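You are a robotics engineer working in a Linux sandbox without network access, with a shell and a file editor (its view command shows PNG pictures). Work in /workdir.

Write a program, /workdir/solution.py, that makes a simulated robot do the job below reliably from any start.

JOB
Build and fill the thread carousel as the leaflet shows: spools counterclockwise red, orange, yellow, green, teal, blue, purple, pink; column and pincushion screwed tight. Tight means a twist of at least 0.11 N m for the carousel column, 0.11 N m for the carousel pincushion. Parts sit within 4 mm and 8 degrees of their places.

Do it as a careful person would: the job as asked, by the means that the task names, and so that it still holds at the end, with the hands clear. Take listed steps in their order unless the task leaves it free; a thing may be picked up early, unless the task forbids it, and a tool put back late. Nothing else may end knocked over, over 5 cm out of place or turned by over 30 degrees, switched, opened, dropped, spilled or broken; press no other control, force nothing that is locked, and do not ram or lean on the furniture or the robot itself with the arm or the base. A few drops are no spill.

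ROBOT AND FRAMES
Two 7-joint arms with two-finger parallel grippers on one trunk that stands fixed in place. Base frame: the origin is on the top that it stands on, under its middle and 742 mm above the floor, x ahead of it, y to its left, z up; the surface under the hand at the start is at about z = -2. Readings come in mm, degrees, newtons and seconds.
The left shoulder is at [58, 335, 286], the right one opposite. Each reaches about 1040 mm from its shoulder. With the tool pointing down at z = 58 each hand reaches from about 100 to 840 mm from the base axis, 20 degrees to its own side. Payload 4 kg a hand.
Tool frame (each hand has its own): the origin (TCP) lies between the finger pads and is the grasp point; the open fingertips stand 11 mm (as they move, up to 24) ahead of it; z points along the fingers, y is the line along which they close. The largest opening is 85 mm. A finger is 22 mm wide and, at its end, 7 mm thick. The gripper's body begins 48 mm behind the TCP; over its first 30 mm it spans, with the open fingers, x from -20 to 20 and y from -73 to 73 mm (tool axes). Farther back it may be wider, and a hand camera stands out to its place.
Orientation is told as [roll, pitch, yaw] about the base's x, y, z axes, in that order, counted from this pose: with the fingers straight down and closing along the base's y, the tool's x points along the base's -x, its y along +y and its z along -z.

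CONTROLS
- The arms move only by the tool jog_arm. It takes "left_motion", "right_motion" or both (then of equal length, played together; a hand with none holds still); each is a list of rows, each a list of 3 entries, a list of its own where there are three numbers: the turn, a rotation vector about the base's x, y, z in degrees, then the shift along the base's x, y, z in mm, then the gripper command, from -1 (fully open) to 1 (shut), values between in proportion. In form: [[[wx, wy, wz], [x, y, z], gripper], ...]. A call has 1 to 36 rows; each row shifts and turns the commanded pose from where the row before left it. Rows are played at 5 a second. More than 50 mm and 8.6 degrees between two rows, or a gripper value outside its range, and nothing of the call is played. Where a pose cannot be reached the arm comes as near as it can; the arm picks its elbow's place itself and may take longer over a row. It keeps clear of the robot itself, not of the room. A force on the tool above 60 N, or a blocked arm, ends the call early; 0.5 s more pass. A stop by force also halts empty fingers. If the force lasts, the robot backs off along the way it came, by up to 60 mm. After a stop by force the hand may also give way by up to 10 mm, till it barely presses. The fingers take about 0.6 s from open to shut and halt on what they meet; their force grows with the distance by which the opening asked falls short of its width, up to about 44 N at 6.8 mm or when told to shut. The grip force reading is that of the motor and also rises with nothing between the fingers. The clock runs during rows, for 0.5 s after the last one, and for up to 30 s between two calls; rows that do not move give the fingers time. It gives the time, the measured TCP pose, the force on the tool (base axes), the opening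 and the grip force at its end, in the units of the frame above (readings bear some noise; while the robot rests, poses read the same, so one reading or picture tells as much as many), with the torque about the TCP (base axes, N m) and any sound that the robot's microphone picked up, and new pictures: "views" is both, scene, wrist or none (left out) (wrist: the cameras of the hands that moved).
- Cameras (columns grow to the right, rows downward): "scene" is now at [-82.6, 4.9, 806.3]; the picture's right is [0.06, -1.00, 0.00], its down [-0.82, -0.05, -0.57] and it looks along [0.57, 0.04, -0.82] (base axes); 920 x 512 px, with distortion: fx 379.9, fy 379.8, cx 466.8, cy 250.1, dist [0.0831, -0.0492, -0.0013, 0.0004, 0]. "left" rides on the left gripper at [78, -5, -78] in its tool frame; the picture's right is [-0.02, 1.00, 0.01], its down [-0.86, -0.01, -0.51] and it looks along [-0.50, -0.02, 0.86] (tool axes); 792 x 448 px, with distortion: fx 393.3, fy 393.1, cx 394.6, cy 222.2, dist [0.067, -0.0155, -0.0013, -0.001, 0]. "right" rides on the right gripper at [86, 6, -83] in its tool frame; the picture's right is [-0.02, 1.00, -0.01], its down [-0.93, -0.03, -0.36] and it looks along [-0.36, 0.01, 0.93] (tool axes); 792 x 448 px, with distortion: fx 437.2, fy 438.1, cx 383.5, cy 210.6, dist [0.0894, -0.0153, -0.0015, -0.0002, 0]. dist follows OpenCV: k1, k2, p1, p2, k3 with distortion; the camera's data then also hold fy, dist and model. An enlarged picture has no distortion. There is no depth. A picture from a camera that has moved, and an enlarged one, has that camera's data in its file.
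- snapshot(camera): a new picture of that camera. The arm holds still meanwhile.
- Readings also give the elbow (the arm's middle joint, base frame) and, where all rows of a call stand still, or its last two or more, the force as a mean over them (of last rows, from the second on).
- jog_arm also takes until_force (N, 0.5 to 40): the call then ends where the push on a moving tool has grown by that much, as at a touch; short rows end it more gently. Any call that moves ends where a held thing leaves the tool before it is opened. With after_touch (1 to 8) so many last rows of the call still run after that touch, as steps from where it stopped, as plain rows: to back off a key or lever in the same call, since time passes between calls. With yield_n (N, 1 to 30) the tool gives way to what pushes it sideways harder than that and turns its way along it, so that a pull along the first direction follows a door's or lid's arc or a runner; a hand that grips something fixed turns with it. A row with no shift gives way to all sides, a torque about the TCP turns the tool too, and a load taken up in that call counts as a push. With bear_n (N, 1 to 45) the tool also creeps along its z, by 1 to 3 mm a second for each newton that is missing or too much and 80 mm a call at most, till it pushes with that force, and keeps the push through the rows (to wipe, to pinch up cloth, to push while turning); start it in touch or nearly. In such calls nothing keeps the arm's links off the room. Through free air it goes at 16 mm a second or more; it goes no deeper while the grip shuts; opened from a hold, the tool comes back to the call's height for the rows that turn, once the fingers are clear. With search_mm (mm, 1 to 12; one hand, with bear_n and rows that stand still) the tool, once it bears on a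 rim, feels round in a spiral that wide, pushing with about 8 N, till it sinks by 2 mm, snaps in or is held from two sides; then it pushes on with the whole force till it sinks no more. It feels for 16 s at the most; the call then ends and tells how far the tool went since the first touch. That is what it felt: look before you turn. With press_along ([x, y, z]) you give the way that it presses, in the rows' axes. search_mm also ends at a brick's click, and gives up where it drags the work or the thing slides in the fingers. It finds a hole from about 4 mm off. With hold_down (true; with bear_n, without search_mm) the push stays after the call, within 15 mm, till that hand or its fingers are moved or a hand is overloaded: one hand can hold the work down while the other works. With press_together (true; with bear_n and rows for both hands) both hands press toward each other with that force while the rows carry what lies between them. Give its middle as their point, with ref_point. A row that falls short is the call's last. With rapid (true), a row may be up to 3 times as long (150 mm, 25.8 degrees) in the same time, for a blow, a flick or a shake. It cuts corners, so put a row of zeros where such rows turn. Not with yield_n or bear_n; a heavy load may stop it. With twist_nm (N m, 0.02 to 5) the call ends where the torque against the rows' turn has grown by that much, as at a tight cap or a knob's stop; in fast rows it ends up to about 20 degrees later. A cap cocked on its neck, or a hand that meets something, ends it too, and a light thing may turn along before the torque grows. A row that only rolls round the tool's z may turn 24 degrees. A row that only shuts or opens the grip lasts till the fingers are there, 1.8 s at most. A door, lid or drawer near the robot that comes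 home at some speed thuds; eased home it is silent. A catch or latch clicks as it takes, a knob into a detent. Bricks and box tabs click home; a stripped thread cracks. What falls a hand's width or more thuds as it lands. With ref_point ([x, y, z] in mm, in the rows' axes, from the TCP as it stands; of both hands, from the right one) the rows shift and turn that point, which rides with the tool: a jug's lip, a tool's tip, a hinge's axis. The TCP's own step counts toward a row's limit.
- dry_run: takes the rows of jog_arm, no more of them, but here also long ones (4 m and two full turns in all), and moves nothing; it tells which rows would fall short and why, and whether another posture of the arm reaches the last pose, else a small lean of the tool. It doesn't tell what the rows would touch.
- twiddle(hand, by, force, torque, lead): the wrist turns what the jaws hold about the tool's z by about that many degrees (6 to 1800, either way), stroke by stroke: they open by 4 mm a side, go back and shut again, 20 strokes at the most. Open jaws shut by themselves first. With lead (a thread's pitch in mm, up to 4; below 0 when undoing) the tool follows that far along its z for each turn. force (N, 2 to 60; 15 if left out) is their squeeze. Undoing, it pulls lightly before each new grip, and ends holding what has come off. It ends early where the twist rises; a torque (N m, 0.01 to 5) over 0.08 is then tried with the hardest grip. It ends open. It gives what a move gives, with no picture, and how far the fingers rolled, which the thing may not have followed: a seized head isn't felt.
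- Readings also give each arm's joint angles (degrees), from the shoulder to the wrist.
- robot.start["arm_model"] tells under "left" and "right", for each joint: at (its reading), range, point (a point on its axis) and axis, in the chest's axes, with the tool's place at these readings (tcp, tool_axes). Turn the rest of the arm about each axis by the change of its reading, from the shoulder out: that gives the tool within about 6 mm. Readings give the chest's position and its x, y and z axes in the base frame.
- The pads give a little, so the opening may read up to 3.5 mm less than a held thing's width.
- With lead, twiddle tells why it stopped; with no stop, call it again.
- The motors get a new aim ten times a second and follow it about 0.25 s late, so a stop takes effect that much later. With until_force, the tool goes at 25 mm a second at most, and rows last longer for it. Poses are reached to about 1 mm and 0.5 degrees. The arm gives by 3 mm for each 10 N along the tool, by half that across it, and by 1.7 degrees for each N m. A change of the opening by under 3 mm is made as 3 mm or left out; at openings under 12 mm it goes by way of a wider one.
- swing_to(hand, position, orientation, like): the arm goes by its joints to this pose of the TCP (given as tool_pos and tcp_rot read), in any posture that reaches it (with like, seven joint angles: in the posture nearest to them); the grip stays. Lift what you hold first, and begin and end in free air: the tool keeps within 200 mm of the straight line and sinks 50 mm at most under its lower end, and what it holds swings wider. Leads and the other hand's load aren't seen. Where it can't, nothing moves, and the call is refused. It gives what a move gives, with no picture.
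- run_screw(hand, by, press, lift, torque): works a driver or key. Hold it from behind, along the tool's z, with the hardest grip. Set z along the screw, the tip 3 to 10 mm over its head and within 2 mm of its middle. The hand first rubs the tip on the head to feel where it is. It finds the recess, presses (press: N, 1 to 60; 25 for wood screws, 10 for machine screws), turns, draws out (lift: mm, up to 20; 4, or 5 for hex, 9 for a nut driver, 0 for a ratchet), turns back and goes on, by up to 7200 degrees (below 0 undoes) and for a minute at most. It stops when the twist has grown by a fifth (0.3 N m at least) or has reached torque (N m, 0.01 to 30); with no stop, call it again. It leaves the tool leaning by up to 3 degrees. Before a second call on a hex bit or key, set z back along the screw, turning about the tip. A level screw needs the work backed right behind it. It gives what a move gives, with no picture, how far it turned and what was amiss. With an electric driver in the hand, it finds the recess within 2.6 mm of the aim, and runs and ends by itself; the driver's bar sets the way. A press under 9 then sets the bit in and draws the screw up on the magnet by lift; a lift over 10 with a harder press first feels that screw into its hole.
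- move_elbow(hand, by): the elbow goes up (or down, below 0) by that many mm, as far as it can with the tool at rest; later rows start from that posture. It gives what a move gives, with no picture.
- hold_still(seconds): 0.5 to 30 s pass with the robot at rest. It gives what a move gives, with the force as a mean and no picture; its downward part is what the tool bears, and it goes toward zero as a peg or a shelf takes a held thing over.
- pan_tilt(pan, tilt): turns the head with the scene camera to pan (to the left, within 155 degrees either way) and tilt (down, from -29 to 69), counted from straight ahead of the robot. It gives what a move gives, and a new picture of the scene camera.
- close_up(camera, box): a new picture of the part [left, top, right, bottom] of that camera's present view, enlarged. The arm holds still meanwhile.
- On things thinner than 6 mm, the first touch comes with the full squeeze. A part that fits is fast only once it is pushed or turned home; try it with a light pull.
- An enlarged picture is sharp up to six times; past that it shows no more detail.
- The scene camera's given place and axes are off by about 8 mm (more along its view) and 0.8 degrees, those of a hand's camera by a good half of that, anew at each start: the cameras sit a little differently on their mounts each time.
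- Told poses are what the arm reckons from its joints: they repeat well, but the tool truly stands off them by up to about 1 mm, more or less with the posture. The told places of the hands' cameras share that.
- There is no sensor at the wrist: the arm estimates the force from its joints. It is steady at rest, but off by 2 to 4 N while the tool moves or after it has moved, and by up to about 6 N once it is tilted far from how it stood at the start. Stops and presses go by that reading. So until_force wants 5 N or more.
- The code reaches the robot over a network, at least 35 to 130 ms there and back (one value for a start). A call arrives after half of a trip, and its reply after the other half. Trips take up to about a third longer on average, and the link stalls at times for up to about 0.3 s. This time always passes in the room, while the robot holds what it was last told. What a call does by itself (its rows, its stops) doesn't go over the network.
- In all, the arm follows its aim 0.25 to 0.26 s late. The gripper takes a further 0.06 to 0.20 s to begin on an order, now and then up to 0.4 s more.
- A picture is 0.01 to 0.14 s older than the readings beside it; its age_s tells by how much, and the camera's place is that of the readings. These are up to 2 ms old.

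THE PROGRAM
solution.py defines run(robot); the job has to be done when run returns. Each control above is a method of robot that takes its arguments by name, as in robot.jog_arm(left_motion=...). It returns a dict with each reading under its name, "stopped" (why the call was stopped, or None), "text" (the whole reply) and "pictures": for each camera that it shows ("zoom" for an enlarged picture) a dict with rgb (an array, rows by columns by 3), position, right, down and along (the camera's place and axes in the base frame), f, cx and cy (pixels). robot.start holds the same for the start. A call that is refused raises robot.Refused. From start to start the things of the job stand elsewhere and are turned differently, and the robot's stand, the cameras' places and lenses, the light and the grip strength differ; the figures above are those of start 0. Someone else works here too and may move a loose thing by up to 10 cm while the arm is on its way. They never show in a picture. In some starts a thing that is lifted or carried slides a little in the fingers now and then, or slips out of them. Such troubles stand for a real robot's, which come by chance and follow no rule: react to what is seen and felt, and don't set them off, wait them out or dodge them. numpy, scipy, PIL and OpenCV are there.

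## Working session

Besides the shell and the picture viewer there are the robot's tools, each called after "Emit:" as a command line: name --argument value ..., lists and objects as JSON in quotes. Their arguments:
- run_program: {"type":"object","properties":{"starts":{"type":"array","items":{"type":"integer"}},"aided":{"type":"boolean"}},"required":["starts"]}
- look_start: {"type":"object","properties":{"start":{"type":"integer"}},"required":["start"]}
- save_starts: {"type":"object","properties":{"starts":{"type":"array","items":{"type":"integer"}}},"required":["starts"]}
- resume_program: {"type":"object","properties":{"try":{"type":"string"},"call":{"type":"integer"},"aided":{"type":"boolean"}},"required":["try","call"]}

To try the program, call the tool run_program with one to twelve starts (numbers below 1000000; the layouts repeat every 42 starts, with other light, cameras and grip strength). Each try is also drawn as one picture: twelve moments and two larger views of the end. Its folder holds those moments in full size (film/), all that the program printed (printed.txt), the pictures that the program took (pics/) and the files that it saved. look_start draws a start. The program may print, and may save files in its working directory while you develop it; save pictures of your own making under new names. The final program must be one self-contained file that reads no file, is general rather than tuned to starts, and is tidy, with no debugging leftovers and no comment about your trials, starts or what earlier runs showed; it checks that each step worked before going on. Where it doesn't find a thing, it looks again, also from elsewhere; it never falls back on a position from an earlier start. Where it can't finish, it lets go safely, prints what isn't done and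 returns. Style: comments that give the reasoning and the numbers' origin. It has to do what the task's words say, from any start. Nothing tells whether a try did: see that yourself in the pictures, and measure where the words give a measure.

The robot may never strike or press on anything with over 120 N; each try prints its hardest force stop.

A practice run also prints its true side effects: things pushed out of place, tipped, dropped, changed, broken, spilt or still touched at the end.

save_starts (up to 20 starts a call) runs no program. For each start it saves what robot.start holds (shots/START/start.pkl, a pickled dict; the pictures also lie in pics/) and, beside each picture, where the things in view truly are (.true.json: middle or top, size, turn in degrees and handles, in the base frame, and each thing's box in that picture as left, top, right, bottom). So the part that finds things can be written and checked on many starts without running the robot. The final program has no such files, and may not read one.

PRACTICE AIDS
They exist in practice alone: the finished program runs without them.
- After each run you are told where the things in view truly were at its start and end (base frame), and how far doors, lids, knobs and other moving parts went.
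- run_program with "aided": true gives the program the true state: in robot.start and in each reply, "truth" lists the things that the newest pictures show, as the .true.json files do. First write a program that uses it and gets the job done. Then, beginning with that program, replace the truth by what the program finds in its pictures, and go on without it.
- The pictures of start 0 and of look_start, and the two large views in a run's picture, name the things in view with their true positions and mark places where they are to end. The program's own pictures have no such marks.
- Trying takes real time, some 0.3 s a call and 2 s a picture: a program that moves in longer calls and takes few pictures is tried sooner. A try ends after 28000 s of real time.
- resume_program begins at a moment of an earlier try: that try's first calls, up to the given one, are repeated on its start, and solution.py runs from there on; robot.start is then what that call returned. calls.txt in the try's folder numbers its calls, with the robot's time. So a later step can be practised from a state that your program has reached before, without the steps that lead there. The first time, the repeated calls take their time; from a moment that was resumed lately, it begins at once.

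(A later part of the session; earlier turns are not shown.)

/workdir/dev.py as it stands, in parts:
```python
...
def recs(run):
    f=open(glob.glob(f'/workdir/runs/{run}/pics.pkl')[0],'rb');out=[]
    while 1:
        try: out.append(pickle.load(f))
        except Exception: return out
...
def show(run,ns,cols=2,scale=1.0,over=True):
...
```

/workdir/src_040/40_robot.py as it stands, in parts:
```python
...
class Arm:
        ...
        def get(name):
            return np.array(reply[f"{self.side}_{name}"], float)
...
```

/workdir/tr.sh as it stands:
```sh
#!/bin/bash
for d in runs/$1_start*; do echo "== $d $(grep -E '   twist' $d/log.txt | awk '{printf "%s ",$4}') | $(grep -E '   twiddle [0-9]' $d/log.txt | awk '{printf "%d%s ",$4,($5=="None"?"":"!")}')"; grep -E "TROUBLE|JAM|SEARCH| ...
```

```bash
cd /workdir && cat tail_full.py devlib.py | head -150; cat dev.py | head -80; cat tail_x.py; cat build.sh mkfinal.sh
```

```text
def run(robot):
    global PX
    cv2.setNumThreads(1)
    PX=Proxy(robot)
    job=Builder(PX)
    try:
        job.build();log('END',job.steps_done,'of',len(STEPS),level=0)
    except BaseException: log(traceback.format_exc(),level=1);log(traceback.format_exc().split('\n')[-2],level=0)

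import pickle,time,traceback,os
np.set_printoptions(precision=1,suppress=True,linewidth=170)
_LOGF=open('log.txt','w');_PICF=open('pics.pkl','wb')
class Proxy:
    def __init__(s,r): s.r=r;s.truth=None;s.n=0;s.t=0;s.start=r.start;s.Refused=r.Refused
    def __getattr__(s,k):
        f=getattr(s.r,k)
        def g(**a):
            s.n+=1;out=f(**a);s.t=out.get('time',s.t)
            odd=[l[:150] for l in out['text'].split('\n') if not l.startswith(('left_','right_','chest','head','time','left joints','right joints','fingers r','strokes'))]
            if odd and k not in('close_up','pan_tilt'): log('   !',k,*odd,level=2)
            if 'truth' in out:
                s.truth=out['truth']
            return out
        return g
PX=None
def log(*a,level=1):
    print(f'[{PX.n} {PX.t:.0f}s]',*a,file=_LOGF,flush=True)
    if level<=SHOW: print(f'[{PX.n}]',*a)
SHOW=0
def keep_all(tag,pics,bench,**k):
    st=[(p.shape.name,p.pose.p,p.pose.R,p.colour) for p in [bench.mat,bench.easel]+bench.parts]
    pickle.dump(dict(tag=tag,n=PX.n,truth=PX.truth,nbuilt=len(bench.built),state=st,pics=[dict(tag=tag,png=cv2.imencode('.png',p.rgb)[1],cov=cv2.imencode('.png',p.covered)[1],f=p.f,centre=p.centre,told=(p.told.p,p.told.R),eye=(p.eye.p,p.eye.R)) for p in pics],**k),_PICF);_PICF.flush()
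SHAPES={s.name:s for s in(BASE,RING,LARGE,SPOOL,COLUMN,SMALL,BOBBIN,THIMBLE,COLLAR,CUSHION,MAT,EASEL)}
class _P(pickle.Pickler):
    def persistent_id(s,o):
        if isinstance(o,Proxy): return 'robot'
        if isinstance(o,(Shape,Wire)): return o.name
        if isinstance(o,type) and globals().get(o.__name__) is o and o.__name__!='Rotation': return '#'+o.__name__
class _U(pickle.Unpickler):
    def persistent_load(s,k): return PX if k=='robot' else globals()[k[1:]] if k[0]=='#' else SHAPES[k]
def checkpoint(job,name):
    log('checkpoint',name,level=2)
    with open(f'state_{PX.n}.pkl','wb') as f:_P(f).dump(job)
def restore(path):
    PX.n=int(path.split('_')[-1][:-4]);return _U(open(path,'rb')).load()
import glob,pickle,time,sys
import numpy as np
np.set_printoptions(precision=2,suppress=True,linewidth=170)
for _f in sorted(glob.glob('/workdir/src/[0-8]*.py')):
    exec(compile(open(_f).read(),_f,'exec'))
def draw(pic,items,up=1,im=None,col=(0,255,0)):
    if im is None: im=cv2.resize(pic.rgb,None,fx=up,fy=up,interpolation=cv2.INTER_CUBIC)
    for sh,pose in items:
        o,px,n,w=trace(pic,sh,pose,6/up)
        for u in px: cv2.circle(im,tuple(np.round(((u+.5)*up-.5)*16).astype(int).tolist()),12,col,-1,cv2.LINE_AA,4)
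    return im
def crop(pic,im,sh,pose,size=380,k=1.15):
    up=im.shape[0]/pic.rgb.shape[0]
    m=pose.out(sh.middle);c=(pic.project(m)+.5)*up;r=sh.reach*pic.scale(m)*up*k;s=size/2/r
    if s<.8: im=cv2.GaussianBlur(im,(0,0),.35/s)
    return cv2.warpAffine(im,np.array([[s,0,size/2-c[0]*s],[0,s,size/2-c[1]*s]]),(size,size),flags=cv2.INTER_CUBIC)
def label(im,t):
    im=np.ascontiguousarray(im)
    for k,l in enumerate(t.split('\n')):
        cv2.putText(im,l,(3,13+14*k),0,.42,(0,0,0),3);cv2.putText(im,l,(3,13+14*k),0,.42,(255,255,255),1)
    return im
def sheet(ims,cols,out='/workdir/pics/m.png'):
    h=max(i.shape[0] for i in ims);w=max(i.shape[1] for i in ims)
    M=np.zeros((h*((len(ims)+cols-1)//cols),w*cols,3),np.uint8)
    for k,i in enumerate(ims): M[k//cols*h:k//cols*h+i.shape[0],k%cols*w:k%cols*w+i.shape[1]]=i
    cv2.imwrite(out,M[...,::-1])
def pic_of(l):
    p=Picture(dict(rgb=cv2.imdecode(l['png'],1),f=l['f'],cx=l['centre'][0],cy=l['centre'][1],position=l['told'][0],right=l['told'][1][:,0],down=l['told'][1][:,1],along=l['told'][1][:,2]))
    p.eye=Pose(*l['eye']);p.covered=cv2.imdecode(l['cov'],0);p.tag=l['tag'];p.l=l;return p
def load(f):
    D=pickle.load(open(f,'rb'));D['pics']=[pic_of(l) for l in D['log']];return D
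def loadsv(s):
    D=load(f'/workdir/data/sv{s}.pkl')
    try:
        for p,e in zip(D['pics'],pickle.load(open(f'/workdir/data/eyes{s}.pkl','rb'))):p.eye=Pose(*e)
    except FileNotFoundError: pass
    return D
def views(pics,sh,pose,size=250,k=1.5):
    return [crop(p,draw(p,[(sh,pose)],4),sh,pose,size,k) for p in pics if p.shows(p.project(pose.out(sh.middle)[None])).all()]
SHAPES={s.name:s for s in(BASE,RING,LARGE,SPOOL,COLUMN,SMALL,BOBBIN,THIMBLE,COLLAR,CUSHION,MAT,EASEL)}
def recs(run):
    f=open(glob.glob(f'/workdir/runs/{run}/pics.pkl')[0],'rb');out=[]
    while 1:
        try: out.append(pickle.load(f))
        except Exception: return out
def bench_of(r):
    P=[Part(SHAPES[n],Pose(p,R),c) for n,p,R,c in r['state']];b=Bench(P[0],P[1],P[2]);b.built=P[2:2+r['nbuilt']];b.loose=P[2+r['nbuilt']:];return b
def show(run,ns,cols=2,scale=1.0,over=True):
    ims=[]
    for r in recs(run):
        if r['n'] in ns:
            for l in r['pics']:
                p=pic_of(l)
                items=[(SHAPES[r['fit'][0]],Pose(*r['fit'][1:]))] if 'fit' in r else [(q.shape,q.pose) for q in bench_of(r).parts]
                im=draw(p,items if over else [],1)
                ims.append(label(cv2.resize(im,None,fx=scale,fy=scale,interpolation=cv2.INTER_AREA),f"{r['n']} {r['tag']}"))
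    sheet(ims,cols)
def run(robot):
    global PX
    cv2.setNumThreads(1)
    PX=Proxy(robot)
    job=Builder(PX)
    try:
        job.get_ready();job.survey();checkpoint(job,0)
    except BaseException: log(traceback.format_exc(),level=0)
    raise RuntimeError('probe only')
#!/bin/bash
# build.sh [dev tail]  -> solution.py
cd /workdir; cat src/[0-9]*.py "$@" > solution.py; python3 -m py_compile solution.py && wc -l solution.py
#!/bin/bash
# the source without its #DEV lines -> $1 (final.py)
cd /workdir; out=${1:-final.py}
cat src/[0-9]*.py tail_final.py | grep -v '#DEV$' > $out
python3 -m py_compile $out && wc -l $out && awk 'length>120{print FILENAME":"NR": "length}' $out
python3 lint.py $out
```

```bash
cd /workdir && sed -n 158,260p runs/042_start63/log.txt | cut -c1-150
```

```text
[353 800s]    sight large turntable 0.53 pins 0.56 shift [-0.4  0.   1.1] spin 0.0 tilt 0.0
[356 805s] pick small turntable left cost 1.5 open 50 score 0.58 moved [0.2 0.3 0.2]
[358 809s]    grip 35.2 at [0.1 0.1 0.2] F [-0.7  0.7  0.1]
[361 817s]    gauge 0.49 foot [ 0.  -0.3 35.6] change [ 0.1 -0.3  0.2] lean [0.1 0.1]
[365 820s]    over [-0.  -0.2 58.3] F [1.6 0.7 0.7]
[366 825s]    down [-0.  -0.4  0.2] F [0.  0.6 0.5]
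[369 828s]    seated 0.46 off [ 0.  -0.5 -0.5] tilt 0.3
[369 828s] checkpoint 12
[371 836s] inspect bobbin 0.57 moved [-0.4  0.4 -0.3] tilt 1
[374 839s] pick bobbin left cost 0.0 open 35 score 0.55 moved [ 0.3 -0.   0.6]
[376 843s]    grip 20.4 at [-0.1 -0.  -0.2] F [-0.7  0.3  0.7]
[379 849s]    sight small turntable 0.44 pins 0.35 shift [ 0.  -0.4 -0.9] spin 0.3 tilt 0.3
[380 849s]    gauge 0.70 foot [ 0.7 -0.1 25.8] change [ 0.8 -0.1 -0.8] lean [-0.  -0.1]
[384 853s]    over [ 0.4  0.1 20.2] F [ 1.   0.9 -0.5]
[385 856s]    down [-0.   0.3  0.4] F [0.4 1.6 1.5]
[388 859s]    pins 0.21
[388 859s]    sight small turntable 0.43 pins 0.21 shift [-0.1 -0.1  0. ] spin 0.7 tilt 0.2
[388 859s]    seated 0.61 off [-0.1 -0.2  0.4] tilt 1.6
[388 859s] checkpoint 13
[391 871s] inspect bobbin 0.64 moved [ 0.1  0.2 -0.3] tilt 0
[394 874s] pick bobbin right cost 0.0 open 35 score 0.65 moved [ 0.  -0.   0.5]
[396 878s]    grip 20.8 at [-0.3 -0.1  0.3] F [-0.7 -0.7  1.3]
[399 883s]    sight small turntable 0.49 pins 0.32 shift [ 0.2  0.3 -0.3] spin -0.0 tilt 0.1
[400 883s]    gauge 0.71 foot [ 0.5  0.1 26.4] change [ 0.2 -0.  -0.7] lean [-0.2  0.2]
[404 887s]    over [ 0.  -0.2 19.7] F [0.4 0.2 0.2]
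[405 890s]    down [0.  0.1 0.3] F [0.4 0.7 0. ]
[408 893s]    sight small turntable 0.49 pins 0.32 shift [ 0.2  0.  -0.1] spin -0.3 tilt 0.1
[408 893s]    seated 0.57 off [-0.1 -0.  -0. ] tilt 0.8
[408 893s] checkpoint 14
[410 899s] inspect bobbin 0.60 moved [-0.2 -0.3  0.1] tilt 0
[413 902s] pick bobbin right cost 0.0 open 35 score 0.62 moved [-0.1 -0.2  0.3]
[415 906s]    grip 20.8 at [0.4 0.2 0.2] F [-0.7  0.1  1.3]
[418 912s]    sight small turntable 0.50 pins 0.46 shift [-0.1 -0.1 -0.1] spin -0.1 tilt 0.2
[419 912s]    gauge 0.68 foot [-0.1  0.3 26.4] change [ 0.3  0.2 -0.6] lean [-0.   0.1]
[423 916s]    over [-0.7  0.9 19.8] F [-0.1 -0.1  0.9]
[424 919s]    down [-0.9  0.2  0.7] F [ 0.2 -0.2  0.1]
[427 922s]    sight small turntable 0.44 pins 0.38 shift [-0.   0.3  0.1] spin -0.7 tilt 0.2
[427 922s]    seated 0.54 off [-0.6 -0.1  0. ] tilt 1.4
[427 922s] checkpoint 15
[429 930s] inspect thimble 0.52 moved [ 0.2  0.1 -0.3] tilt 0
[432 934s] pick thimble right cost 0.4 open 33 score 0.53 moved [-0.1  0.1  0.1]
[434 938s]    grip 18.9 at [-0.2 -0.2  0.2] F [ 0.7 -0.6 -0.5]
[437 946s]    sight small turntable 0.46 pins 0.46 shift [ 0.4 -0.3  0.2] spin -0.1 tilt 0.2
[438 946s]    gauge 0.64 foot [ 0.5 -0.  28.8] change [ 0.2 -0.  -0.9] lean [0.1 0.8]
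[442 950s]    over [ 0.   0.5 19.6] F [ 1.7 -0.1  1.2]
[443 953s]    down [0.3 0.6 0.4] F [-0.4 -0.1  1.9]
[446 955s]    sight small turntable 0.47 pins 0.48 shift [-0.3  0.2 -0.1] spin -0.2 tilt 0.2
[446 955s]    seated 0.58 off [ 0.6  0.1 -0.1] tilt 0.9
[446 955s] checkpoint 16
[449 968s] inspect thimble 0.59 moved [-0.3 -0.2 -0.1] tilt 0
[452 971s] pick thimble left cost 0.0 open 33 score 0.60 moved [ 0.  -0.3  0.1]
[454 975s]    grip 18.9 at [-0.1  0.1  0. ] F [ 0.1 -0.5  1.2]
[457 982s]    sight small turntable 0.44 pins 0.36 shift [-0.9  0.3  0.1] spin 0.2 tilt 0.1
[458 982s]    gauge 0.64 foot [ 0.3 -0.1 28.7] change [ 0.1 -0.2 -0.7] lean [0.2 0.7]
[462 986s]    over [ 0.7 -0.  19.8] F [0.1 2.  0.1]
[463 989s]    down [0.7 0.1 0.4] F [ 0.1  0.7 -0.5]
[466 992s]    sight small turntable 0.50 pins 0.44 shift [0.4 0.2 0.1] spin 0.7 tilt 0.0
[466 992s]    seated 0.57 off [ 0.4  0.6 -0.2] tilt 1.5
[466 992s] checkpoint 17
[468 1000s] inspect thimble 0.57 moved [-0.9 -0.3  0.1] tilt 0
[471 1003s] pick thimble left cost 0.0 open 33 score 0.58 moved [0.3 0.1 0.2]
[473 1007s]    grip 18.9 at [ 0.  -0.5  1. ] F [0.7 1.3 1.5]
[476 1013s]    sight small turntable 0.39 pins 0.38 shift [ 0.5 -0.4 -0.1] spin -0.0 tilt 0.4
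[477 1013s]    gauge 0.57 foot [ 1.  -0.1 29.6] change [ 1.2  0.4 -0.8] lean [0.2 0.4]
[481 1017s]    over [-0.1 -0.1 19. ] F [-0.2  0.7  0. ]
[482 1020s]    down [0.3 0.5 0.3] F [0.4 0.1 0.8]
[485 1023s]    sight small turntable 0.45 pins 0.44 shift [-0.6 -0.1  0.4] spin -0.0 tilt 0.3
[485 1023s]    seated 0.57 off [-0.2  0.4 -0.1] tilt 0.9
[485 1023s] checkpoint 18
[487 1027s] inspect collar 0.71 moved [-0.  -0.3 -0.1] tilt 0
[490 1030s] pick collar left cost 0.0 open 36 score 0.70 moved [ 0.  -0.1  0.5]
[492 1034s]    grip 21.6 at [-0.3 -0.2 -0.1] F [0.1 1.9 0.5]
[495 1040s]    sight small turntable 0.45 pins 0.40 shift [ 0.2  0.1 -0.3] spin 0.1 tilt 0.2
[496 1040s]    gauge 0.65 foot [ 0.1 -0.5 26.8] change [-0.1 -0.2 -0.3] lean [ 0.  -0.1]
[500 1044s]    over [ 0.6  0.1 30.7] F [0.4 1.6 0. ]
[501 1047s]    down [-0.1 -0.1  0.1] F [0.3 2.  0.4]
[504 1050s]    sight small turntable 0.44 pins 0.39 shift [0.  0.1 0.2] spin -0.1 tilt 0.2
[504 1050s]    seated 0.64 off [-0.3 -0.6 -0.1] tilt 0.5
[504 1050s] checkpoint 19
[507 1061s] inspect pincushion 0.59 moved [ 0.4 -0.3  0.1] tilt 0
[510 1065s] pick pincushion right cost 0.0 open 60 score 0.51 moved [-0.2  0.1  0.1]
[512 1070s]    grip 44.5 at [-0.3 -0.5 -0. ] F [ 1.3 -1.   0.8]
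[515 1075s]    sight small turntable 0.46 pins 0.43 shift [ 0.4  0.1 -0.6] spin -0.1 tilt 0.6
[516 1075s]    gauge 0.60 foot [ 0.8 -0.  24.6] change [ 0.2  0.3 -0.2] lean [-0.1  0.4]
[520 1079s]    over [-0.2  0.7 15.7] F [ 0.3 -0.1  1.4]
[521 1081s]    down [0.5 0.3 5.9] F [-0.5 -0.8  1.3]
[521 1081s] checkpoint screw
[522 1145s]    twiddle 900.0 None at [540.4  68.4 185.3] j7 -160.7
[523 1199s]    ! twiddle stopped: the twist at the wrist rose to the torque asked for
[523 1199s]    twiddle 502.0 the twist at the wrist rose to the torque asked for at [539.5  68.6 184.6] j7 -107.1
[525 1204s]    wrist 8.4 -1.9
[529 1209s]    twist 0.42
[532 1212s]    sight small turntable 0.45 pins 0.38 shift [-0.5 -0.1 -0. ] spin -3.6 tilt 0.2
[532 1212s]    seated 0.51 off [ 0.5 -0.1  1.2] tilt 0.4
[533 1218s] END 20 of 20
```

```bash
cd /workdir && cat > t80.py <<'E'
from dev import *
R=recs('042_start63')
for r in R:
    if r['n']>=370 and r['truth']:
        T=r['truth']
        print(r['n'],r['tag'],[(t.get('name')[:14],np.round(t.get('middle',t.get('top')),1).tolist()) for t in T if 'bobbin' in t.get('name','') or 'small' in t.get('name','')])
print(R[-1]['truth'][0])
E
timeout 200 python3 t80.py | cut -c1-220
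```

```text
Traceback (most recent call last):
  File "/workdir/t80.py", line 6, in <module>
    print(r['n'],r['tag'],[(t.get('name')[:14],np.round(t.get('middle',t.get('top')),1).tolist()) for t in T if 'bobbin' in t.get('name','') or 'small' in t.get('name','')])
                                               ~~~~~~~~^^^^^^^^^^^^^^^^^^^^^^^^^^^^^^^^
TypeError: unsupported operand type(s) for *: 'NoneType' and 'float'
```

```bash
cd /workdir && cat > t80.py <<'E'
from dev import *
R=recs('042_start63')
print(R[-1]['truth'][0])
for r in R:
    if r['n']>=370 and r['truth']:
        T=r['truth']
        k=[k for k in T[0] if 'mid' in k or 'pos' in k or 'cent' in k]
        print(r['n'],r['tag'],[(t.get('name')[-12:],[t.get(x) for x in k]) for t in T if 'bobbin' in t.get('name','') or 'small' in t.get('name','')])
E
timeout 200 python3 t80.py | cut -c1-250 | awk 'NR==1 || /seated|sight/'
```

```text
{'name': 'carousel base', 'centre': [539.0, 69.0, 39.0], 'size': [140.0, 140.0, 75.0], 'yaw': 74.0, 'tilt': 0, 'foot_top_z': [1.0, 76.0]}
379 sight [('ll turntable', [[539.0, 68.0, 128.0]]), ('ousel bobbin', [[624.0, -267.0, 7.0]]), ('ousel bobbin', [[568.0, -142.0, 7.0]])]
388 sight [('ll turntable', [[539.0, 68.0, 128.0]]), ('ousel bobbin', [[624.0, -267.0, 7.0]]), ('ousel bobbin', [[568.0, -142.0, 7.0]])]
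388 seated [('ll turntable', [[539.0, 68.0, 128.0]]), ('ousel bobbin', [[624.0, -267.0, 7.0]]), ('ousel bobbin', [[568.0, -142.0, 7.0]])]
399 sight [('ll turntable', [[539.0, 68.0, 128.0]]), ('ousel bobbin', [[624.0, -267.0, 7.0]]), ('ousel bobbin', [[485.0, 61.0, 160.0]])]
408 sight [('ll turntable', [[539.0, 68.0, 128.0]]), ('ousel bobbin', [[624.0, -267.0, 7.0]]), ('ousel bobbin', [[495.0, 69.0, 128.0]])]
408 seated [('ll turntable', [[539.0, 68.0, 128.0]]), ('ousel bobbin', [[624.0, -267.0, 7.0]]), ('ousel bobbin', [[495.0, 69.0, 128.0]])]
418 sight [('ll turntable', [[539.0, 68.0, 128.0]]), ('ousel bobbin', [[560.0, 18.0, 161.0]]), ('ousel bobbin', [[495.0, 69.0, 128.0]])]
427 sight [('ll turntable', [[539.0, 69.0, 128.0]]), ('ousel bobbin', [[560.0, 31.0, 128.0]]), ('ousel bobbin', [[496.0, 69.0, 128.0]])]
427 seated [('ll turntable', [[539.0, 69.0, 128.0]]), ('ousel bobbin', [[560.0, 31.0, 128.0]]), ('ousel bobbin', [[496.0, 69.0, 128.0]])]
437 sight [('ll turntable', [[539.0, 69.0, 128.0]]), ('ousel bobbin', [[560.0, 31.0, 128.0]]), ('ousel bobbin', [[496.0, 69.0, 128.0]])]
446 sight [('ll turntable', [[539.0, 69.0, 128.0]]), ('ousel bobbin', [[560.0, 30.0, 128.0]]), ('ousel bobbin', [[496.0, 69.0, 128.0]])]
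446 seated [('ll turntable', [[539.0, 69.0, 128.0]]), ('ousel bobbin', [[560.0, 30.0, 128.0]]), ('ousel bobbin', [[496.0, 69.0, 128.0]])]
457 sight [('ll turntable', [[539.0, 69.0, 128.0]]), ('ousel bobbin', [[560.0, 30.0, 128.0]]), ('ousel bobbin', [[496.0, 69.0, 128.0]])]
466 sight [('ll turntable', [[540.0, 69.0, 128.0]]), ('ousel bobbin', [[561.0, 31.0, 128.0]]), ('ousel bobbin', [[496.0, 69.0, 128.0]])]
466 seated [('ll turntable', [[540.0, 69.0, 128.0]]), ('ousel bobbin', [[561.0, 31.0, 128.0]]), ('ousel bobbin', [[496.0, 69.0, 128.0]])]
476 sight [('ll turntable', [[540.0, 69.0, 128.0]]), ('ousel bobbin', [[561.0, 31.0, 128.0]]), ('ousel bobbin', [[496.0, 69.0, 128.0]])]
485 sight [('ll turntable', [[539.0, 69.0, 128.0]]), ('ousel bobbin', [[561.0, 31.0, 128.0]]), ('ousel bobbin', [[496.0, 69.0, 128.0]])]
485 seated [('ll turntable', [[539.0, 69.0, 128.0]]), ('ousel bobbin', [[561.0, 31.0, 128.0]]), ('ousel bobbin', [[496.0, 69.0, 128.0]])]
495 sight [('ll turntable', [[539.0, 69.0, 128.0]]), ('ousel bobbin', [[561.0, 31.0, 128.0]]), ('ousel bobbin', [[496.0, 69.0, 128.0]])]
504 sight [('ll turntable', [[539.0, 69.0, 128.0]]), ('ousel bobbin', [[561.0, 31.0, 128.0]]), ('ousel bobbin', [[496.0, 69.0, 128.0]])]
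504 seated [('ll turntable', [[539.0, 69.0, 128.0]]), ('ousel bobbin', [[561.0, 31.0, 128.0]]), ('ousel bobbin', [[496.0, 69.0, 128.0]])]
515 sight [('ll turntable', [[539.0, 69.0, 128.0]]), ('ousel bobbin', [[561.0, 31.0, 128.0]]), ('ousel bobbin', [[496.0, 69.0, 128.0]])]
532 sight [('ll turntable', [[539.0, 69.0, 128.0]]), ('ousel bobbin', [[558.0, 30.0, 128.0]]), ('ousel bobbin', [[490.0, 81.0, 132.0]])]
532 seated [('ll turntable', [[539.0, 69.0, 128.0]]), ('ousel bobbin', [[558.0, 30.0, 128.0]]), ('ousel bobbin', [[490.0, 81.0, 132.0]])]
```

```bash
cd /workdir && timeout 200 python3 -c "
from dev import *
show('042_start63',[485,504,515,532],2,0.9,over=False)"; ls runs/042_start63 | head -50
```

```text
calls.txt
film
film.png
log.txt
pics
pics.pkl
printed.txt
solution.py
state_144.pkl
state_163.pkl
state_182.pkl
state_216.pkl
state_235.pkl
state_254.pkl
state_275.pkl
state_294.pkl
state_315.pkl
state_332.pkl
state_343.pkl
state_369.pkl
state_388.pkl
state_408.pkl
state_427.pkl
state_446.pkl
state_466.pkl
state_485.pkl
state_504.pkl
state_521.pkl
state_63.pkl
state_82.pkl
```

View /workdir/pics/m.png

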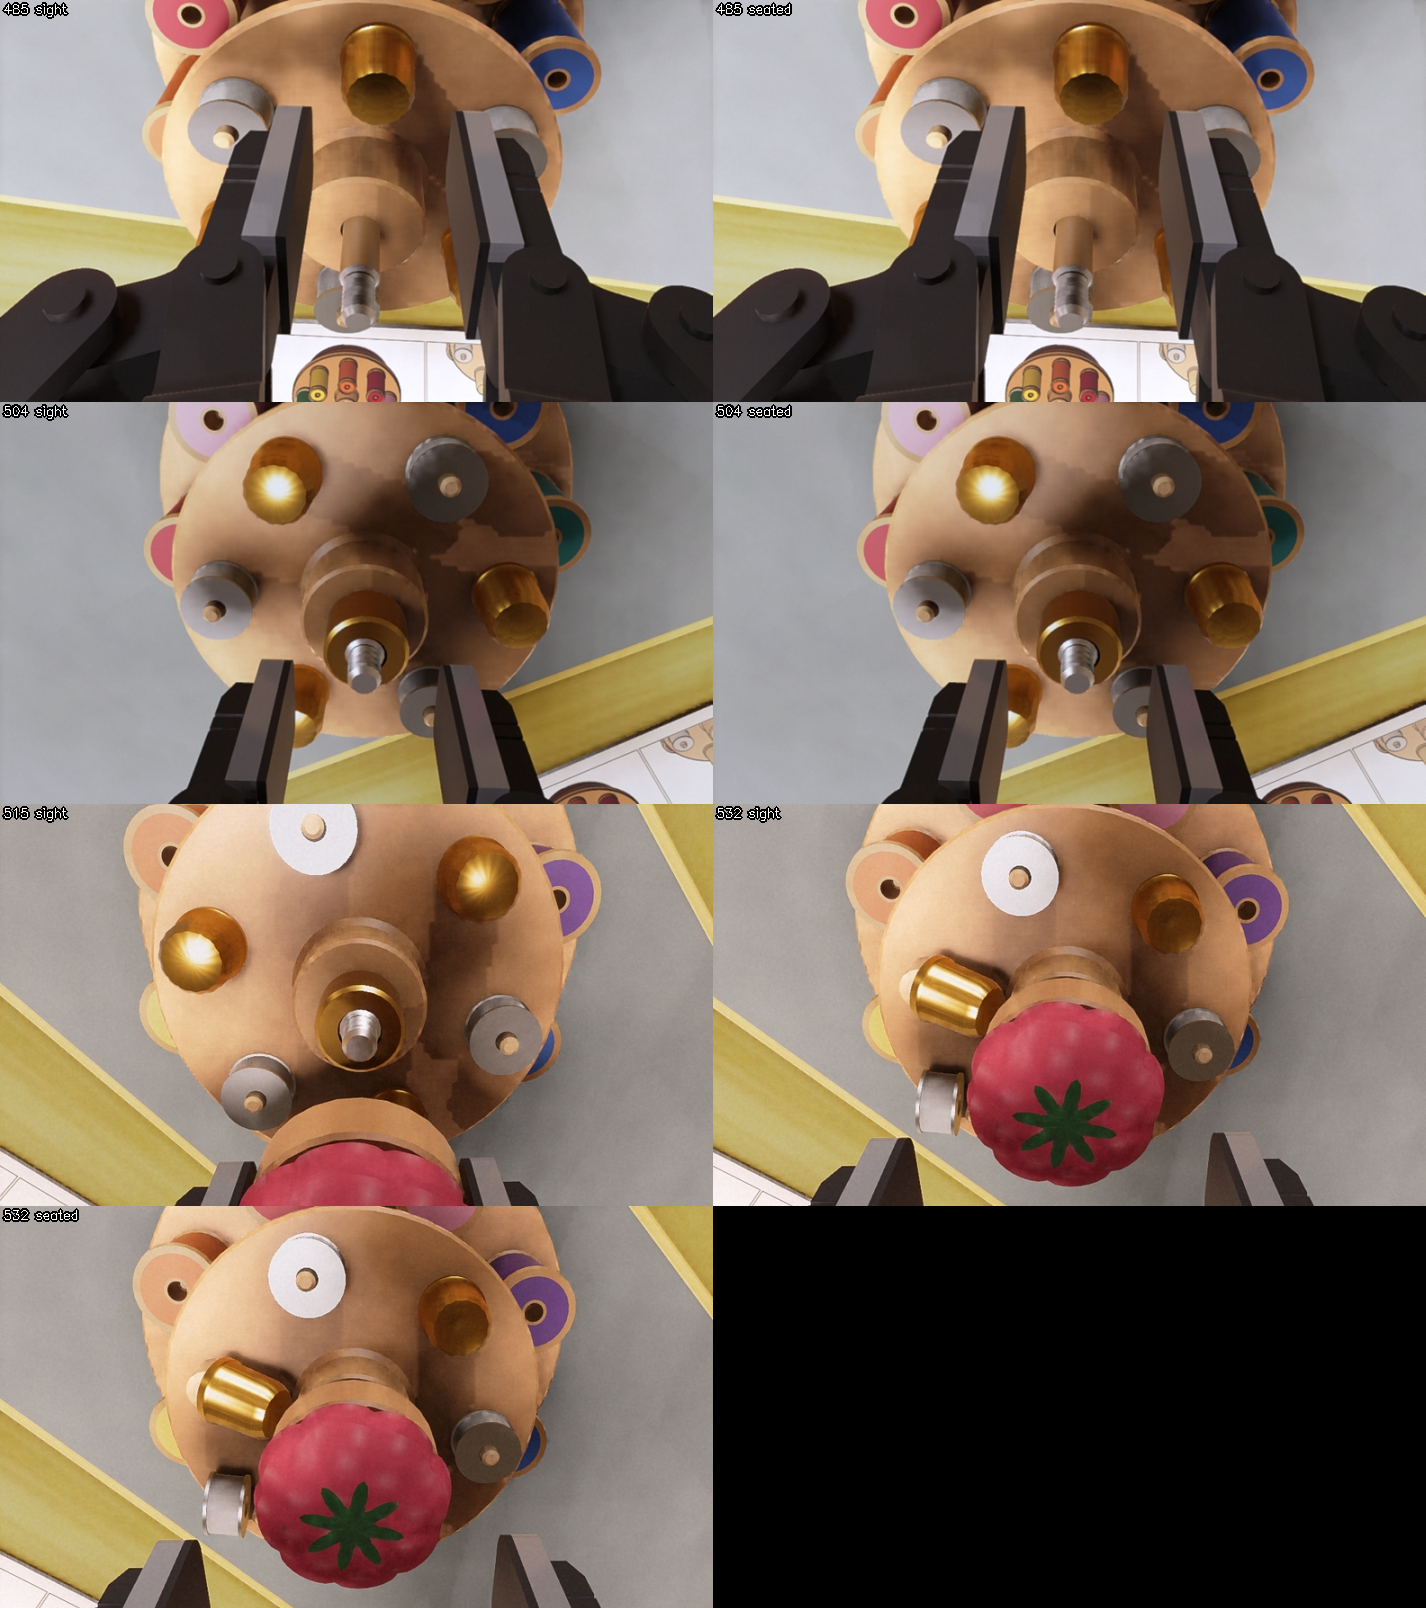

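```bash
cd /workdir && ls runs/042_start63/film; tail -14 runs/042_start63/calls.txt; cat runs/042_start63/printed.txt; ./tr.sh 042 170 | cut -c1-220 | head -70
```

```text
00_0s.png
01_51s.png
02_90s.png
03_118s.png
04_198s.png
05_251s.png
06_350s.png
07_440s.png
08_609s.png
09_843s.png
10_1145s.png
11_1218s.png
520 1079.2 s jog_arm
521 1081.4 s jog_arm
522 1144.8 s twiddle
523 1198.7 s twiddle
524 1200.3 s jog_arm
525 1204.2 s jog_arm
526 1205.2 s jog_arm
527 1207.1 s jog_arm
528 1208.1 s jog_arm
529 1209.4 s jog_arm
530 1210.4 s jog_arm
531 1212.4 s jog_arm
532 1212.5 s close_up
533 1218.0 s jog_arm
[533] END 20 of 20
== runs/042_start124 0.39 0.83  | 900 682! 900 531! 
== runs/042_start166 0.37 0.79  | 910 682! 900 502! 
[385 864s] TROUBLE the bobbin is not where it was
== runs/042_start40 0.23 0.25 0.26 0.67  | 910 723! 2! 910 492! 
== runs/042_start63 0.35 0.42  | 900 605! 900 502! 
== runs/042_start64 0.46 0.66  | 920 721! 920 502! 
== runs/042_start67  | 
[1 3s] TROUBLE the left hand did not get to [400. 500. 300.]
[2 4s] TROUBLE the left hand did not get to [400. 500. 300.]
[3 5s] TROUBLE the left hand did not get to [400. 500. 300.]
[4 6s] TROUBLE the left hand did not get to [400. 500. 300.]
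[5 7s] TROUBLE the left hand did not get to [400. 500. 300.]
[6 8s] TROUBLE the left hand did not get to [400. 500. 300.]
[7 9s] TROUBLE the left hand did not get to [400. 500. 300.]
[8 10s] TROUBLE the left hand did not get to [400. 500. 300.]
== runs/042_start71 0.21 0.18 0.15 0.68  | 910 593! 2! 920 502! 
[363 817s] TROUBLE the bobbin is not where it was
== runs/042_start81 0.35 0.67 0.77  | 920 721! 920 347 173! 2! 
[361 863s] SEARCH small turntable [-0.7 -0.2 -0.5]
[577 1421s] TROUBLE the carousel is not where it was
== runs/042_start82 0.33 0.77  | 910 682! 900 499! 
[433 925s] TROUBLE the thimble slipped
== runs/042_start83 0.26 0.20 0.19 0.73  | 910 723! 2! 900 502! 
[162 362s] TROUBLE the red spool is not where it was
```

```bash
cd /workdir && cat > t80.py <<'E'
from dev import *
for run in ('042_start63','042_start81'):
  R=recs(run);last=None
  for r in R:
    if r['truth'] and r['tag'] in('seated',) or r['tag'].startswith('gauge pin') or r['tag'].startswith('gauge col'):
        T=r['truth']
        print(r['n'],r['tag'],[(t.get('name')[-12:],t['centre'],t['yaw'],t['tilt']) for t in T if 'base' in t['name'] or 'turnt' in t['name']])
E
timeout 200 python3 t80.py | cut -c1-250
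```

```text
82 seated [('arousel base', [540.0, 68.0, 39.0], 78.0, 0), ('ge turntable', [440.0, -192.0, 21.0], -59.0, 0), ('ll turntable', [417.0, 360.0, 15.0], -152.0, 0)]
144 seated [('arousel base', [540.0, 68.0, 39.0], 78.0, 0), ('ge turntable', [540.0, 68.0, 53.0], -28.0, 0), ('ll turntable', [417.0, 360.0, 15.0], -152.0, 0)]
163 seated [('arousel base', [540.0, 68.0, 39.0], 78.0, 0), ('ge turntable', [540.0, 69.0, 53.0], -28.0, 0), ('ll turntable', [417.0, 360.0, 15.0], -152.0, 0)]
182 seated [('arousel base', [540.0, 68.0, 39.0], 78.0, 0), ('ge turntable', [540.0, 69.0, 53.0], -28.0, 0), ('ll turntable', [417.0, 360.0, 15.0], -152.0, 0)]
216 seated [('arousel base', [540.0, 68.0, 39.0], 78.0, 0), ('ge turntable', [540.0, 69.0, 53.0], -28.0, 0), ('ll turntable', [417.0, 360.0, 15.0], -152.0, 0)]
235 seated [('arousel base', [540.0, 68.0, 39.0], 78.0, 0), ('ge turntable', [540.0, 69.0, 53.0], -28.0, 0), ('ll turntable', [417.0, 360.0, 15.0], -152.0, 0)]
254 seated [('arousel base', [540.0, 68.0, 39.0], 78.0, 0), ('ge turntable', [540.0, 69.0, 53.0], -27.0, 0), ('ll turntable', [417.0, 360.0, 15.0], -152.0, 0)]
275 seated [('arousel base', [540.0, 68.0, 39.0], 78.0, 0), ('ge turntable', [540.0, 69.0, 53.0], -27.0, 0), ('ll turntable', [417.0, 360.0, 15.0], -152.0, 0)]
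294 seated [('arousel base', [540.0, 68.0, 39.0], 78.0, 0), ('ge turntable', [540.0, 69.0, 53.0], -27.0, 0), ('ll turntable', [417.0, 360.0, 15.0], -152.0, 0)]
307 gauge pink spool [('arousel base', [540.0, 68.0, 39.0], 78.0, 0), ('ge turntable', [540.0, 69.0, 53.0], -27.0, 0), ('ll turntable', [417.0, 360.0, 15.0], -152.0, 0)]
315 seated [('arousel base', [540.0, 68.0, 39.0], 78.0, 0), ('ge turntable', [540.0, 69.0, 53.0], -27.0, 0), ('ll turntable', [417.0, 360.0, 15.0], -152.0, 0)]
327 gauge column [('arousel base', [540.0, 68.0, 39.0], 78.0, 0), ('ge turntable', [540.0, 69.0, 53.0], -27.0, 0), ('ll turntable', [417.0, 360.0, 15.0], -152.0, 0)]
343 seated [('arousel base', [540.0, 69.0, 39.0], 78.0, 0), ('ge turntable', [539.0, 69.0, 53.0], -27.0, 0), ('ll turntable', [417.0, 360.0, 15.0], -152.0, 0)]
369 seated [('arousel base', [540.0, 69.0, 39.0], 78.0, 0), ('ge turntable', [539.0, 69.0, 53.0], -27.0, 0), ('ll turntable', [539.0, 68.0, 128.0], 179.0, 0)]
388 seated [('arousel base', [540.0, 69.0, 39.0], 78.0, 0), ('ge turntable', [539.0, 69.0, 53.0], -27.0, 0), ('ll turntable', [539.0, 68.0, 128.0], -179.0, 0)]
408 seated [('arousel base', [540.0, 69.0, 39.0], 78.0, 0), ('ge turntable', [539.0, 69.0, 53.0], -27.0, 0), ('ll turntable', [539.0, 68.0, 128.0], -180.0, 0)]
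427 seated [('arousel base', [540.0, 69.0, 39.0], 78.0, 0), ('ge turntable', [539.0, 69.0, 53.0], -27.0, 0), ('ll turntable', [539.0, 69.0, 128.0], 179.0, 0)]
446 seated [('arousel base', [540.0, 69.0, 39.0], 78.0, 0), ('ge turntable', [539.0, 69.0, 53.0], -27.0, 0), ('ll turntable', [539.0, 69.0, 128.0], 179.0, 0)]
466 seated [('arousel base', [540.0, 69.0, 39.0], 78.0, 0), ('ge turntable', [539.0, 69.0, 53.0], -27.0, 0), ('ll turntable', [540.0, 69.0, 128.0], 180.0, 0)]
485 seated [('arousel base', [540.0, 69.0, 39.0], 78.0, 0), ('ge turntable', [539.0, 69.0, 53.0], -27.0, 0), ('ll turntable', [539.0, 69.0, 128.0], 180.0, 0)]
496 gauge collar [('arousel base', [540.0, 69.0, 39.0], 78.0, 0), ('ge turntable', [539.0, 69.0, 53.0], -27.0, 0), ('ll turntable', [539.0, 69.0, 128.0], 180.0, 0)]
504 seated [('arousel base', [540.0, 69.0, 39.0], 78.0, 0), ('ge turntable', [539.0, 69.0, 53.0], -27.0, 0), ('ll turntable', [539.0, 69.0, 128.0], 180.0, 0)]
516 gauge pincushion [('arousel base', [540.0, 69.0, 39.0], 78.0, 0), ('ge turntable', [539.0, 69.0, 53.0], -27.0, 0), ('ll turntable', [539.0, 69.0, 128.0], 180.0, 0)]
532 seated [('arousel base', [539.0, 69.0, 39.0], 74.0, 0), ('ge turntable', [539.0, 69.0, 53.0], -30.0, 0), ('ll turntable', [539.0, 69.0, 128.0], 176.0, 0)]
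86 seated [('arousel base', [448.0, 31.0, 43.0], 36.0, 0), ('ge turntable', [445.0, -239.0, 25.0], -147.0, 0), ('ll turntable', [436.0, 410.0, 19.0], 17.0, 0)]
121 seated [('arousel base', [448.0, 31.0, 43.0], 36.0, 0), ('ge turntable', [448.0, 31.0, 57.0], -115.0, 0), ('ll turntable', [436.0, 410.0, 19.0], 17.0, 0)]
141 seated [('arousel base', [448.0, 31.0, 43.0], 36.0, 0), ('ge turntable', [447.0, 31.0, 57.0], -116.0, 0), ('ll turntable', [436.0, 410.0, 19.0], 17.0, 0)]
160 seated [('arousel base', [448.0, 31.0, 43.0], 36.0, 0), ('ge turntable', [447.0, 31.0, 57.0], -116.0, 0), ('ll turntable', [436.0, 410.0, 19.0], 17.0, 0)]
179 seated [('arousel base', [448.0, 31.0, 43.0], 36.0, 0), ('ge turntable', [447.0, 31.0, 57.0], -116.0, 0), ('ll turntable', [436.0, 410.0, 19.0], 17.0, 0)]
231 seated [('arousel base', [448.0, 31.0, 43.0], 36.0, 0), ('ge turntable', [447.0, 31.0, 57.0], -116.0, 0), ('ll turntable', [436.0, 410.0, 19.0], 17.0, 0)]
250 seated [('arousel base', [448.0, 31.0, 43.0], 36.0, 0), ('ge turntable', [448.0, 31.0, 57.0], -116.0, 0), ('ll turntable', [436.0, 410.0, 19.0], 17.0, 0)]
269 seated [('arousel base', [448.0, 31.0, 43.0], 36.0, 0), ('ge turntable', [448.0, 31.0, 57.0], -115.0, 0), ('ll turntable', [436.0, 410.0, 19.0], 17.0, 0)]
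288 seated [('arousel base', [448.0, 31.0, 43.0], 36.0, 0), ('ge turntable', [448.0, 31.0, 57.0], -115.0, 0), ('ll turntable', [436.0, 410.0, 19.0], 17.0, 0)]
299 gauge pink spool [('arousel base', [448.0, 31.0, 43.0], 36.0, 0), ('ge turntable', [448.0, 31.0, 57.0], -115.0, 0), ('ll turntable', [436.0, 410.0, 19.0], 17.0, 0)]
307 seated [('arousel base', [448.0, 31.0, 43.0], 36.0, 0), ('ge turntable', [448.0, 31.0, 57.0], -115.0, 0), ('ll turntable', [436.0, 410.0, 19.0], 17.0, 0)]
319 gauge column [('arousel base', [448.0, 31.0, 43.0], 36.0, 0), ('ge turntable', [448.0, 31.0, 57.0], -115.0, 0), ('ll turntable', [436.0, 410.0, 19.0], 17.0, 0)]
335 seated [('arousel base', [448.0, 31.0, 43.0], 36.0, 0), ('ge turntable', [448.0, 31.0, 57.0], -115.0, 0), ('ll turntable', [436.0, 409.0, 19.0], 17.0, 0)]
364 seated [('arousel base', [448.0, 31.0, 43.0], 36.0, 0), ('ge turntable', [448.0, 31.0, 57.0], -115.0, 0), ('ll turntable', [448.0, 31.0, 132.0], -36.0, 0)]
383 seated [('arousel base', [448.0, 31.0, 43.0], 36.0, 0), ('ge turntable', [448.0, 31.0, 57.0], -115.0, 0), ('ll turntable', [448.0, 31.0, 132.0], -35.0, 0)]
403 seated [('arousel base', [448.0, 31.0, 43.0], 36.0, 0), ('ge turntable', [448.0, 31.0, 57.0], -115.0, 0), ('ll turntable', [448.0, 31.0, 132.0], -35.0, 0)]
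422 seated [('arousel base', [448.0, 31.0, 43.0], 36.0, 0), ('ge turntable', [448.0, 31.0, 57.0], -115.0, 0), ('ll turntable', [448.0, 31.0, 132.0], -35.0, 0)]
441 seated [('arousel base', [448.0, 31.0, 43.0], 36.0, 0), ('ge turntable', [448.0, 31.0, 57.0], -115.0, 0), ('ll turntable', [448.0, 31.0, 132.0], -35.0, 0)]
461 seated [('arousel base', [448.0, 31.0, 43.0], 36.0, 0), ('ge turntable', [448.0, 31.0, 57.0], -115.0, 0), ('ll turntable', [448.0, 31.0, 132.0], -35.0, 0)]
512 seated [('arousel base', [448.0, 31.0, 43.0], 36.0, 0), ('ge turntable', [448.0, 31.0, 57.0], -115.0, 0), ('ll turntable', [448.0, 31.0, 132.0], -35.0, 0)]
524 gauge collar [('arousel base', [448.0, 31.0, 43.0], 36.0, 0), ('ge turntable', [448.0, 31.0, 57.0], -115.0, 0), ('ll turntable', [448.0, 31.0, 132.0], -35.0, 0)]
532 seated [('arousel base', [448.0, 31.0, 43.0], 36.0, 0), ('ge turntable', [448.0, 31.0, 57.0], -115.0, 0), ('ll turntable', [448.0, 31.0, 132.0], -35.0, 0)]
543 gauge pincushion [('arousel base', [448.0, 31.0, 43.0], 36.0, 0), ('ge turntable', [448.0, 31.0, 57.0], -115.0, 0), ('ll turntable', [448.0, 31.0, 132.0], -35.0, 0)]
560 gauge pincushion [('arousel base', [448.0, 31.0, 43.0], 36.0, 0), ('ge turntable', [448.0, 31.0, 57.0], -115.0, 0), ('ll turntable', [448.0, 31.0, 132.0], -35.0, 0)]
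583 seated [('arousel base', [455.0, 29.0, 43.0], 20.0, 0), ('ge turntable', [455.0, 29.0, 57.0], -131.0, 0), ('ll turntable', [455.0, 30.0, 132.0], -51.0, 0)]
601 seated [('arousel base', [456.0, 30.0, 43.0], 12.0, 0), ('ge turntable', [455.0, 30.0, 57.0], -138.0, 0), ('ll turntable', [456.0, 30.0, 132.0], -59.0, 0)]
```

```bash
cd /workdir && awk -F'[][ ]' '$2>=533' runs/042_start81/log.txt | cut -c1-170; python3 - <<'E'
import cv2,numpy as np
a=cv2.imread('runs/042_start63/film/10_1145s.png');b=cv2.imread('runs/042_start63/film/11_1218s.png');print(a.shape)
cv2.imwrite('pics/m2.png',np.hstack([a,b]))
E
timeout 200 python3 -c "
from dev import *
show('042_start81',[559,577,583,601],2,0.8,over=False)"
```

```text
[536 1191s] inspect pincushion 0.53 moved [ 0.2 -0.4  0.2] tilt 22
[539 1198s] pick pincushion right cost 12.9 open 60 score 0.38 moved [-0.  -0.2 -0. ]
[541 1204s]    grip 44.9 at [-0.  -0.2  0. ] F [-0.8 -0.4  3. ]
[543 1206s]    gauge 0.48 foot [-3.5  0.2 25.5] change [ 0.4  0.3 -0.3] lean [ -0.2 -20.5]
[543 1206s] put down pincushion at [ 603.1 -114.7    9.2] tilt 10 tool [ 0.2 -0.  -1. ]
[545 1214s]    at [-0.5  0.2  0.3] F [-1.9 -0.1  0.7] joints [ 35.6  49.5  19.2  87.4 -15.5  37.  -20.1]
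[551 1228s] inspect pincushion 0.55 moved [-4.5  0.8 -3.9] tilt 0
[554 1232s] pick pincushion right cost 0.0 open 60 score 0.46 moved [-0.1  0.3  0.2]
[556 1237s]    grip 44.4 at [ 0.6 -0.2 -0.2] F [-0.8 -0.7  3.2]
[559 1243s]    sight small turntable 0.50 pins 0.46 shift [0.  0.2 0. ] spin -0.1 tilt 0.4
[560 1243s]    gauge 0.61 foot [ 0.   0.3 24.3] change [ 0.5  0.6 -0.3] lean [0.1 0.3]
[564 1247s]    over [ 0.3 -0.  15. ] F [ 1.6 -0.2  1.9]
[565 1249s]    down [ 0.2 -0.4  6.4] F [2.5 0.1 3.6]
[565 1249s] checkpoint screw
[566 1312s]    twiddle 920.0 None at [448.   31.  190.6] j7 -175.6
[567 1373s]    twiddle 347.0 None at [461.1  29.9 185.2] j7 -175.0
[568 1409s]    ! twiddle stopped: the twist at the wrist rose to the torque asked for
[568 1409s]    twiddle 173.0 the twist at the wrist rose to the torque asked for at [454.   27.9 185.1] j7 -23.7
[570 1412s]    wrist 4.2 0.5
[574 1418s]    twist 0.67
[577 1421s]    pins 0.18
[577 1421s]    sight small turntable 0.12 pins 0.18 shift [ -1.7 -10.7   0.4] spin -0.1 tilt 0.4
[577 1421s] TROUBLE the carousel is not where it was
[577 1421s] checkpoint trouble
[580 1434s] SWING [ 399.6 -500.4  300.1] [-25.6  10.8   1.6  95.7  -0.4  73.6  27.2]
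[581 1434s]    pins 0.04
[581 1434s]    sight small turntable 0.48 pins 0.44 shift [ 8.1 -2.1 -0.2] spin -16.4 tilt 0.2
[583 1442s]    sight small turntable 0.49 pins 0.46 shift [-0.5  0.5  0.1] spin -0.1 tilt 0.5
[583 1442s]    seated 0.53 off [ 0.2 -0.6  0.8] tilt 0.3
[587 1450s]    sight small turntable 0.43 pins 0.36 shift [ 0.2 -0.   0.5] spin -0.0 tilt 0.3
[591 1469s]    ! twiddle stopped: the twist at the wrist rose to the torque asked for
[591 1469s]    twiddle 2.0 the twist at the wrist rose to the torque asked for at [456.1  30.1 193.8] j7 -41.7
[593 1471s]    wrist -45.0 -44.5
[597 1476s]    twist 0.77
[601 1482s]    pins 0.04
[601 1482s]    sight small turntable 0.48 pins 0.45 shift [ 0.5  0.6 -0.6] spin -7.7 tilt 0.4
[601 1482s]    seated 0.53 off [ 0.2 -0.5  0.8] tilt 0.4
[601 1482s] checkpoint 20
[602 1489s] END 20 of 20
(400, 640, 3)
```

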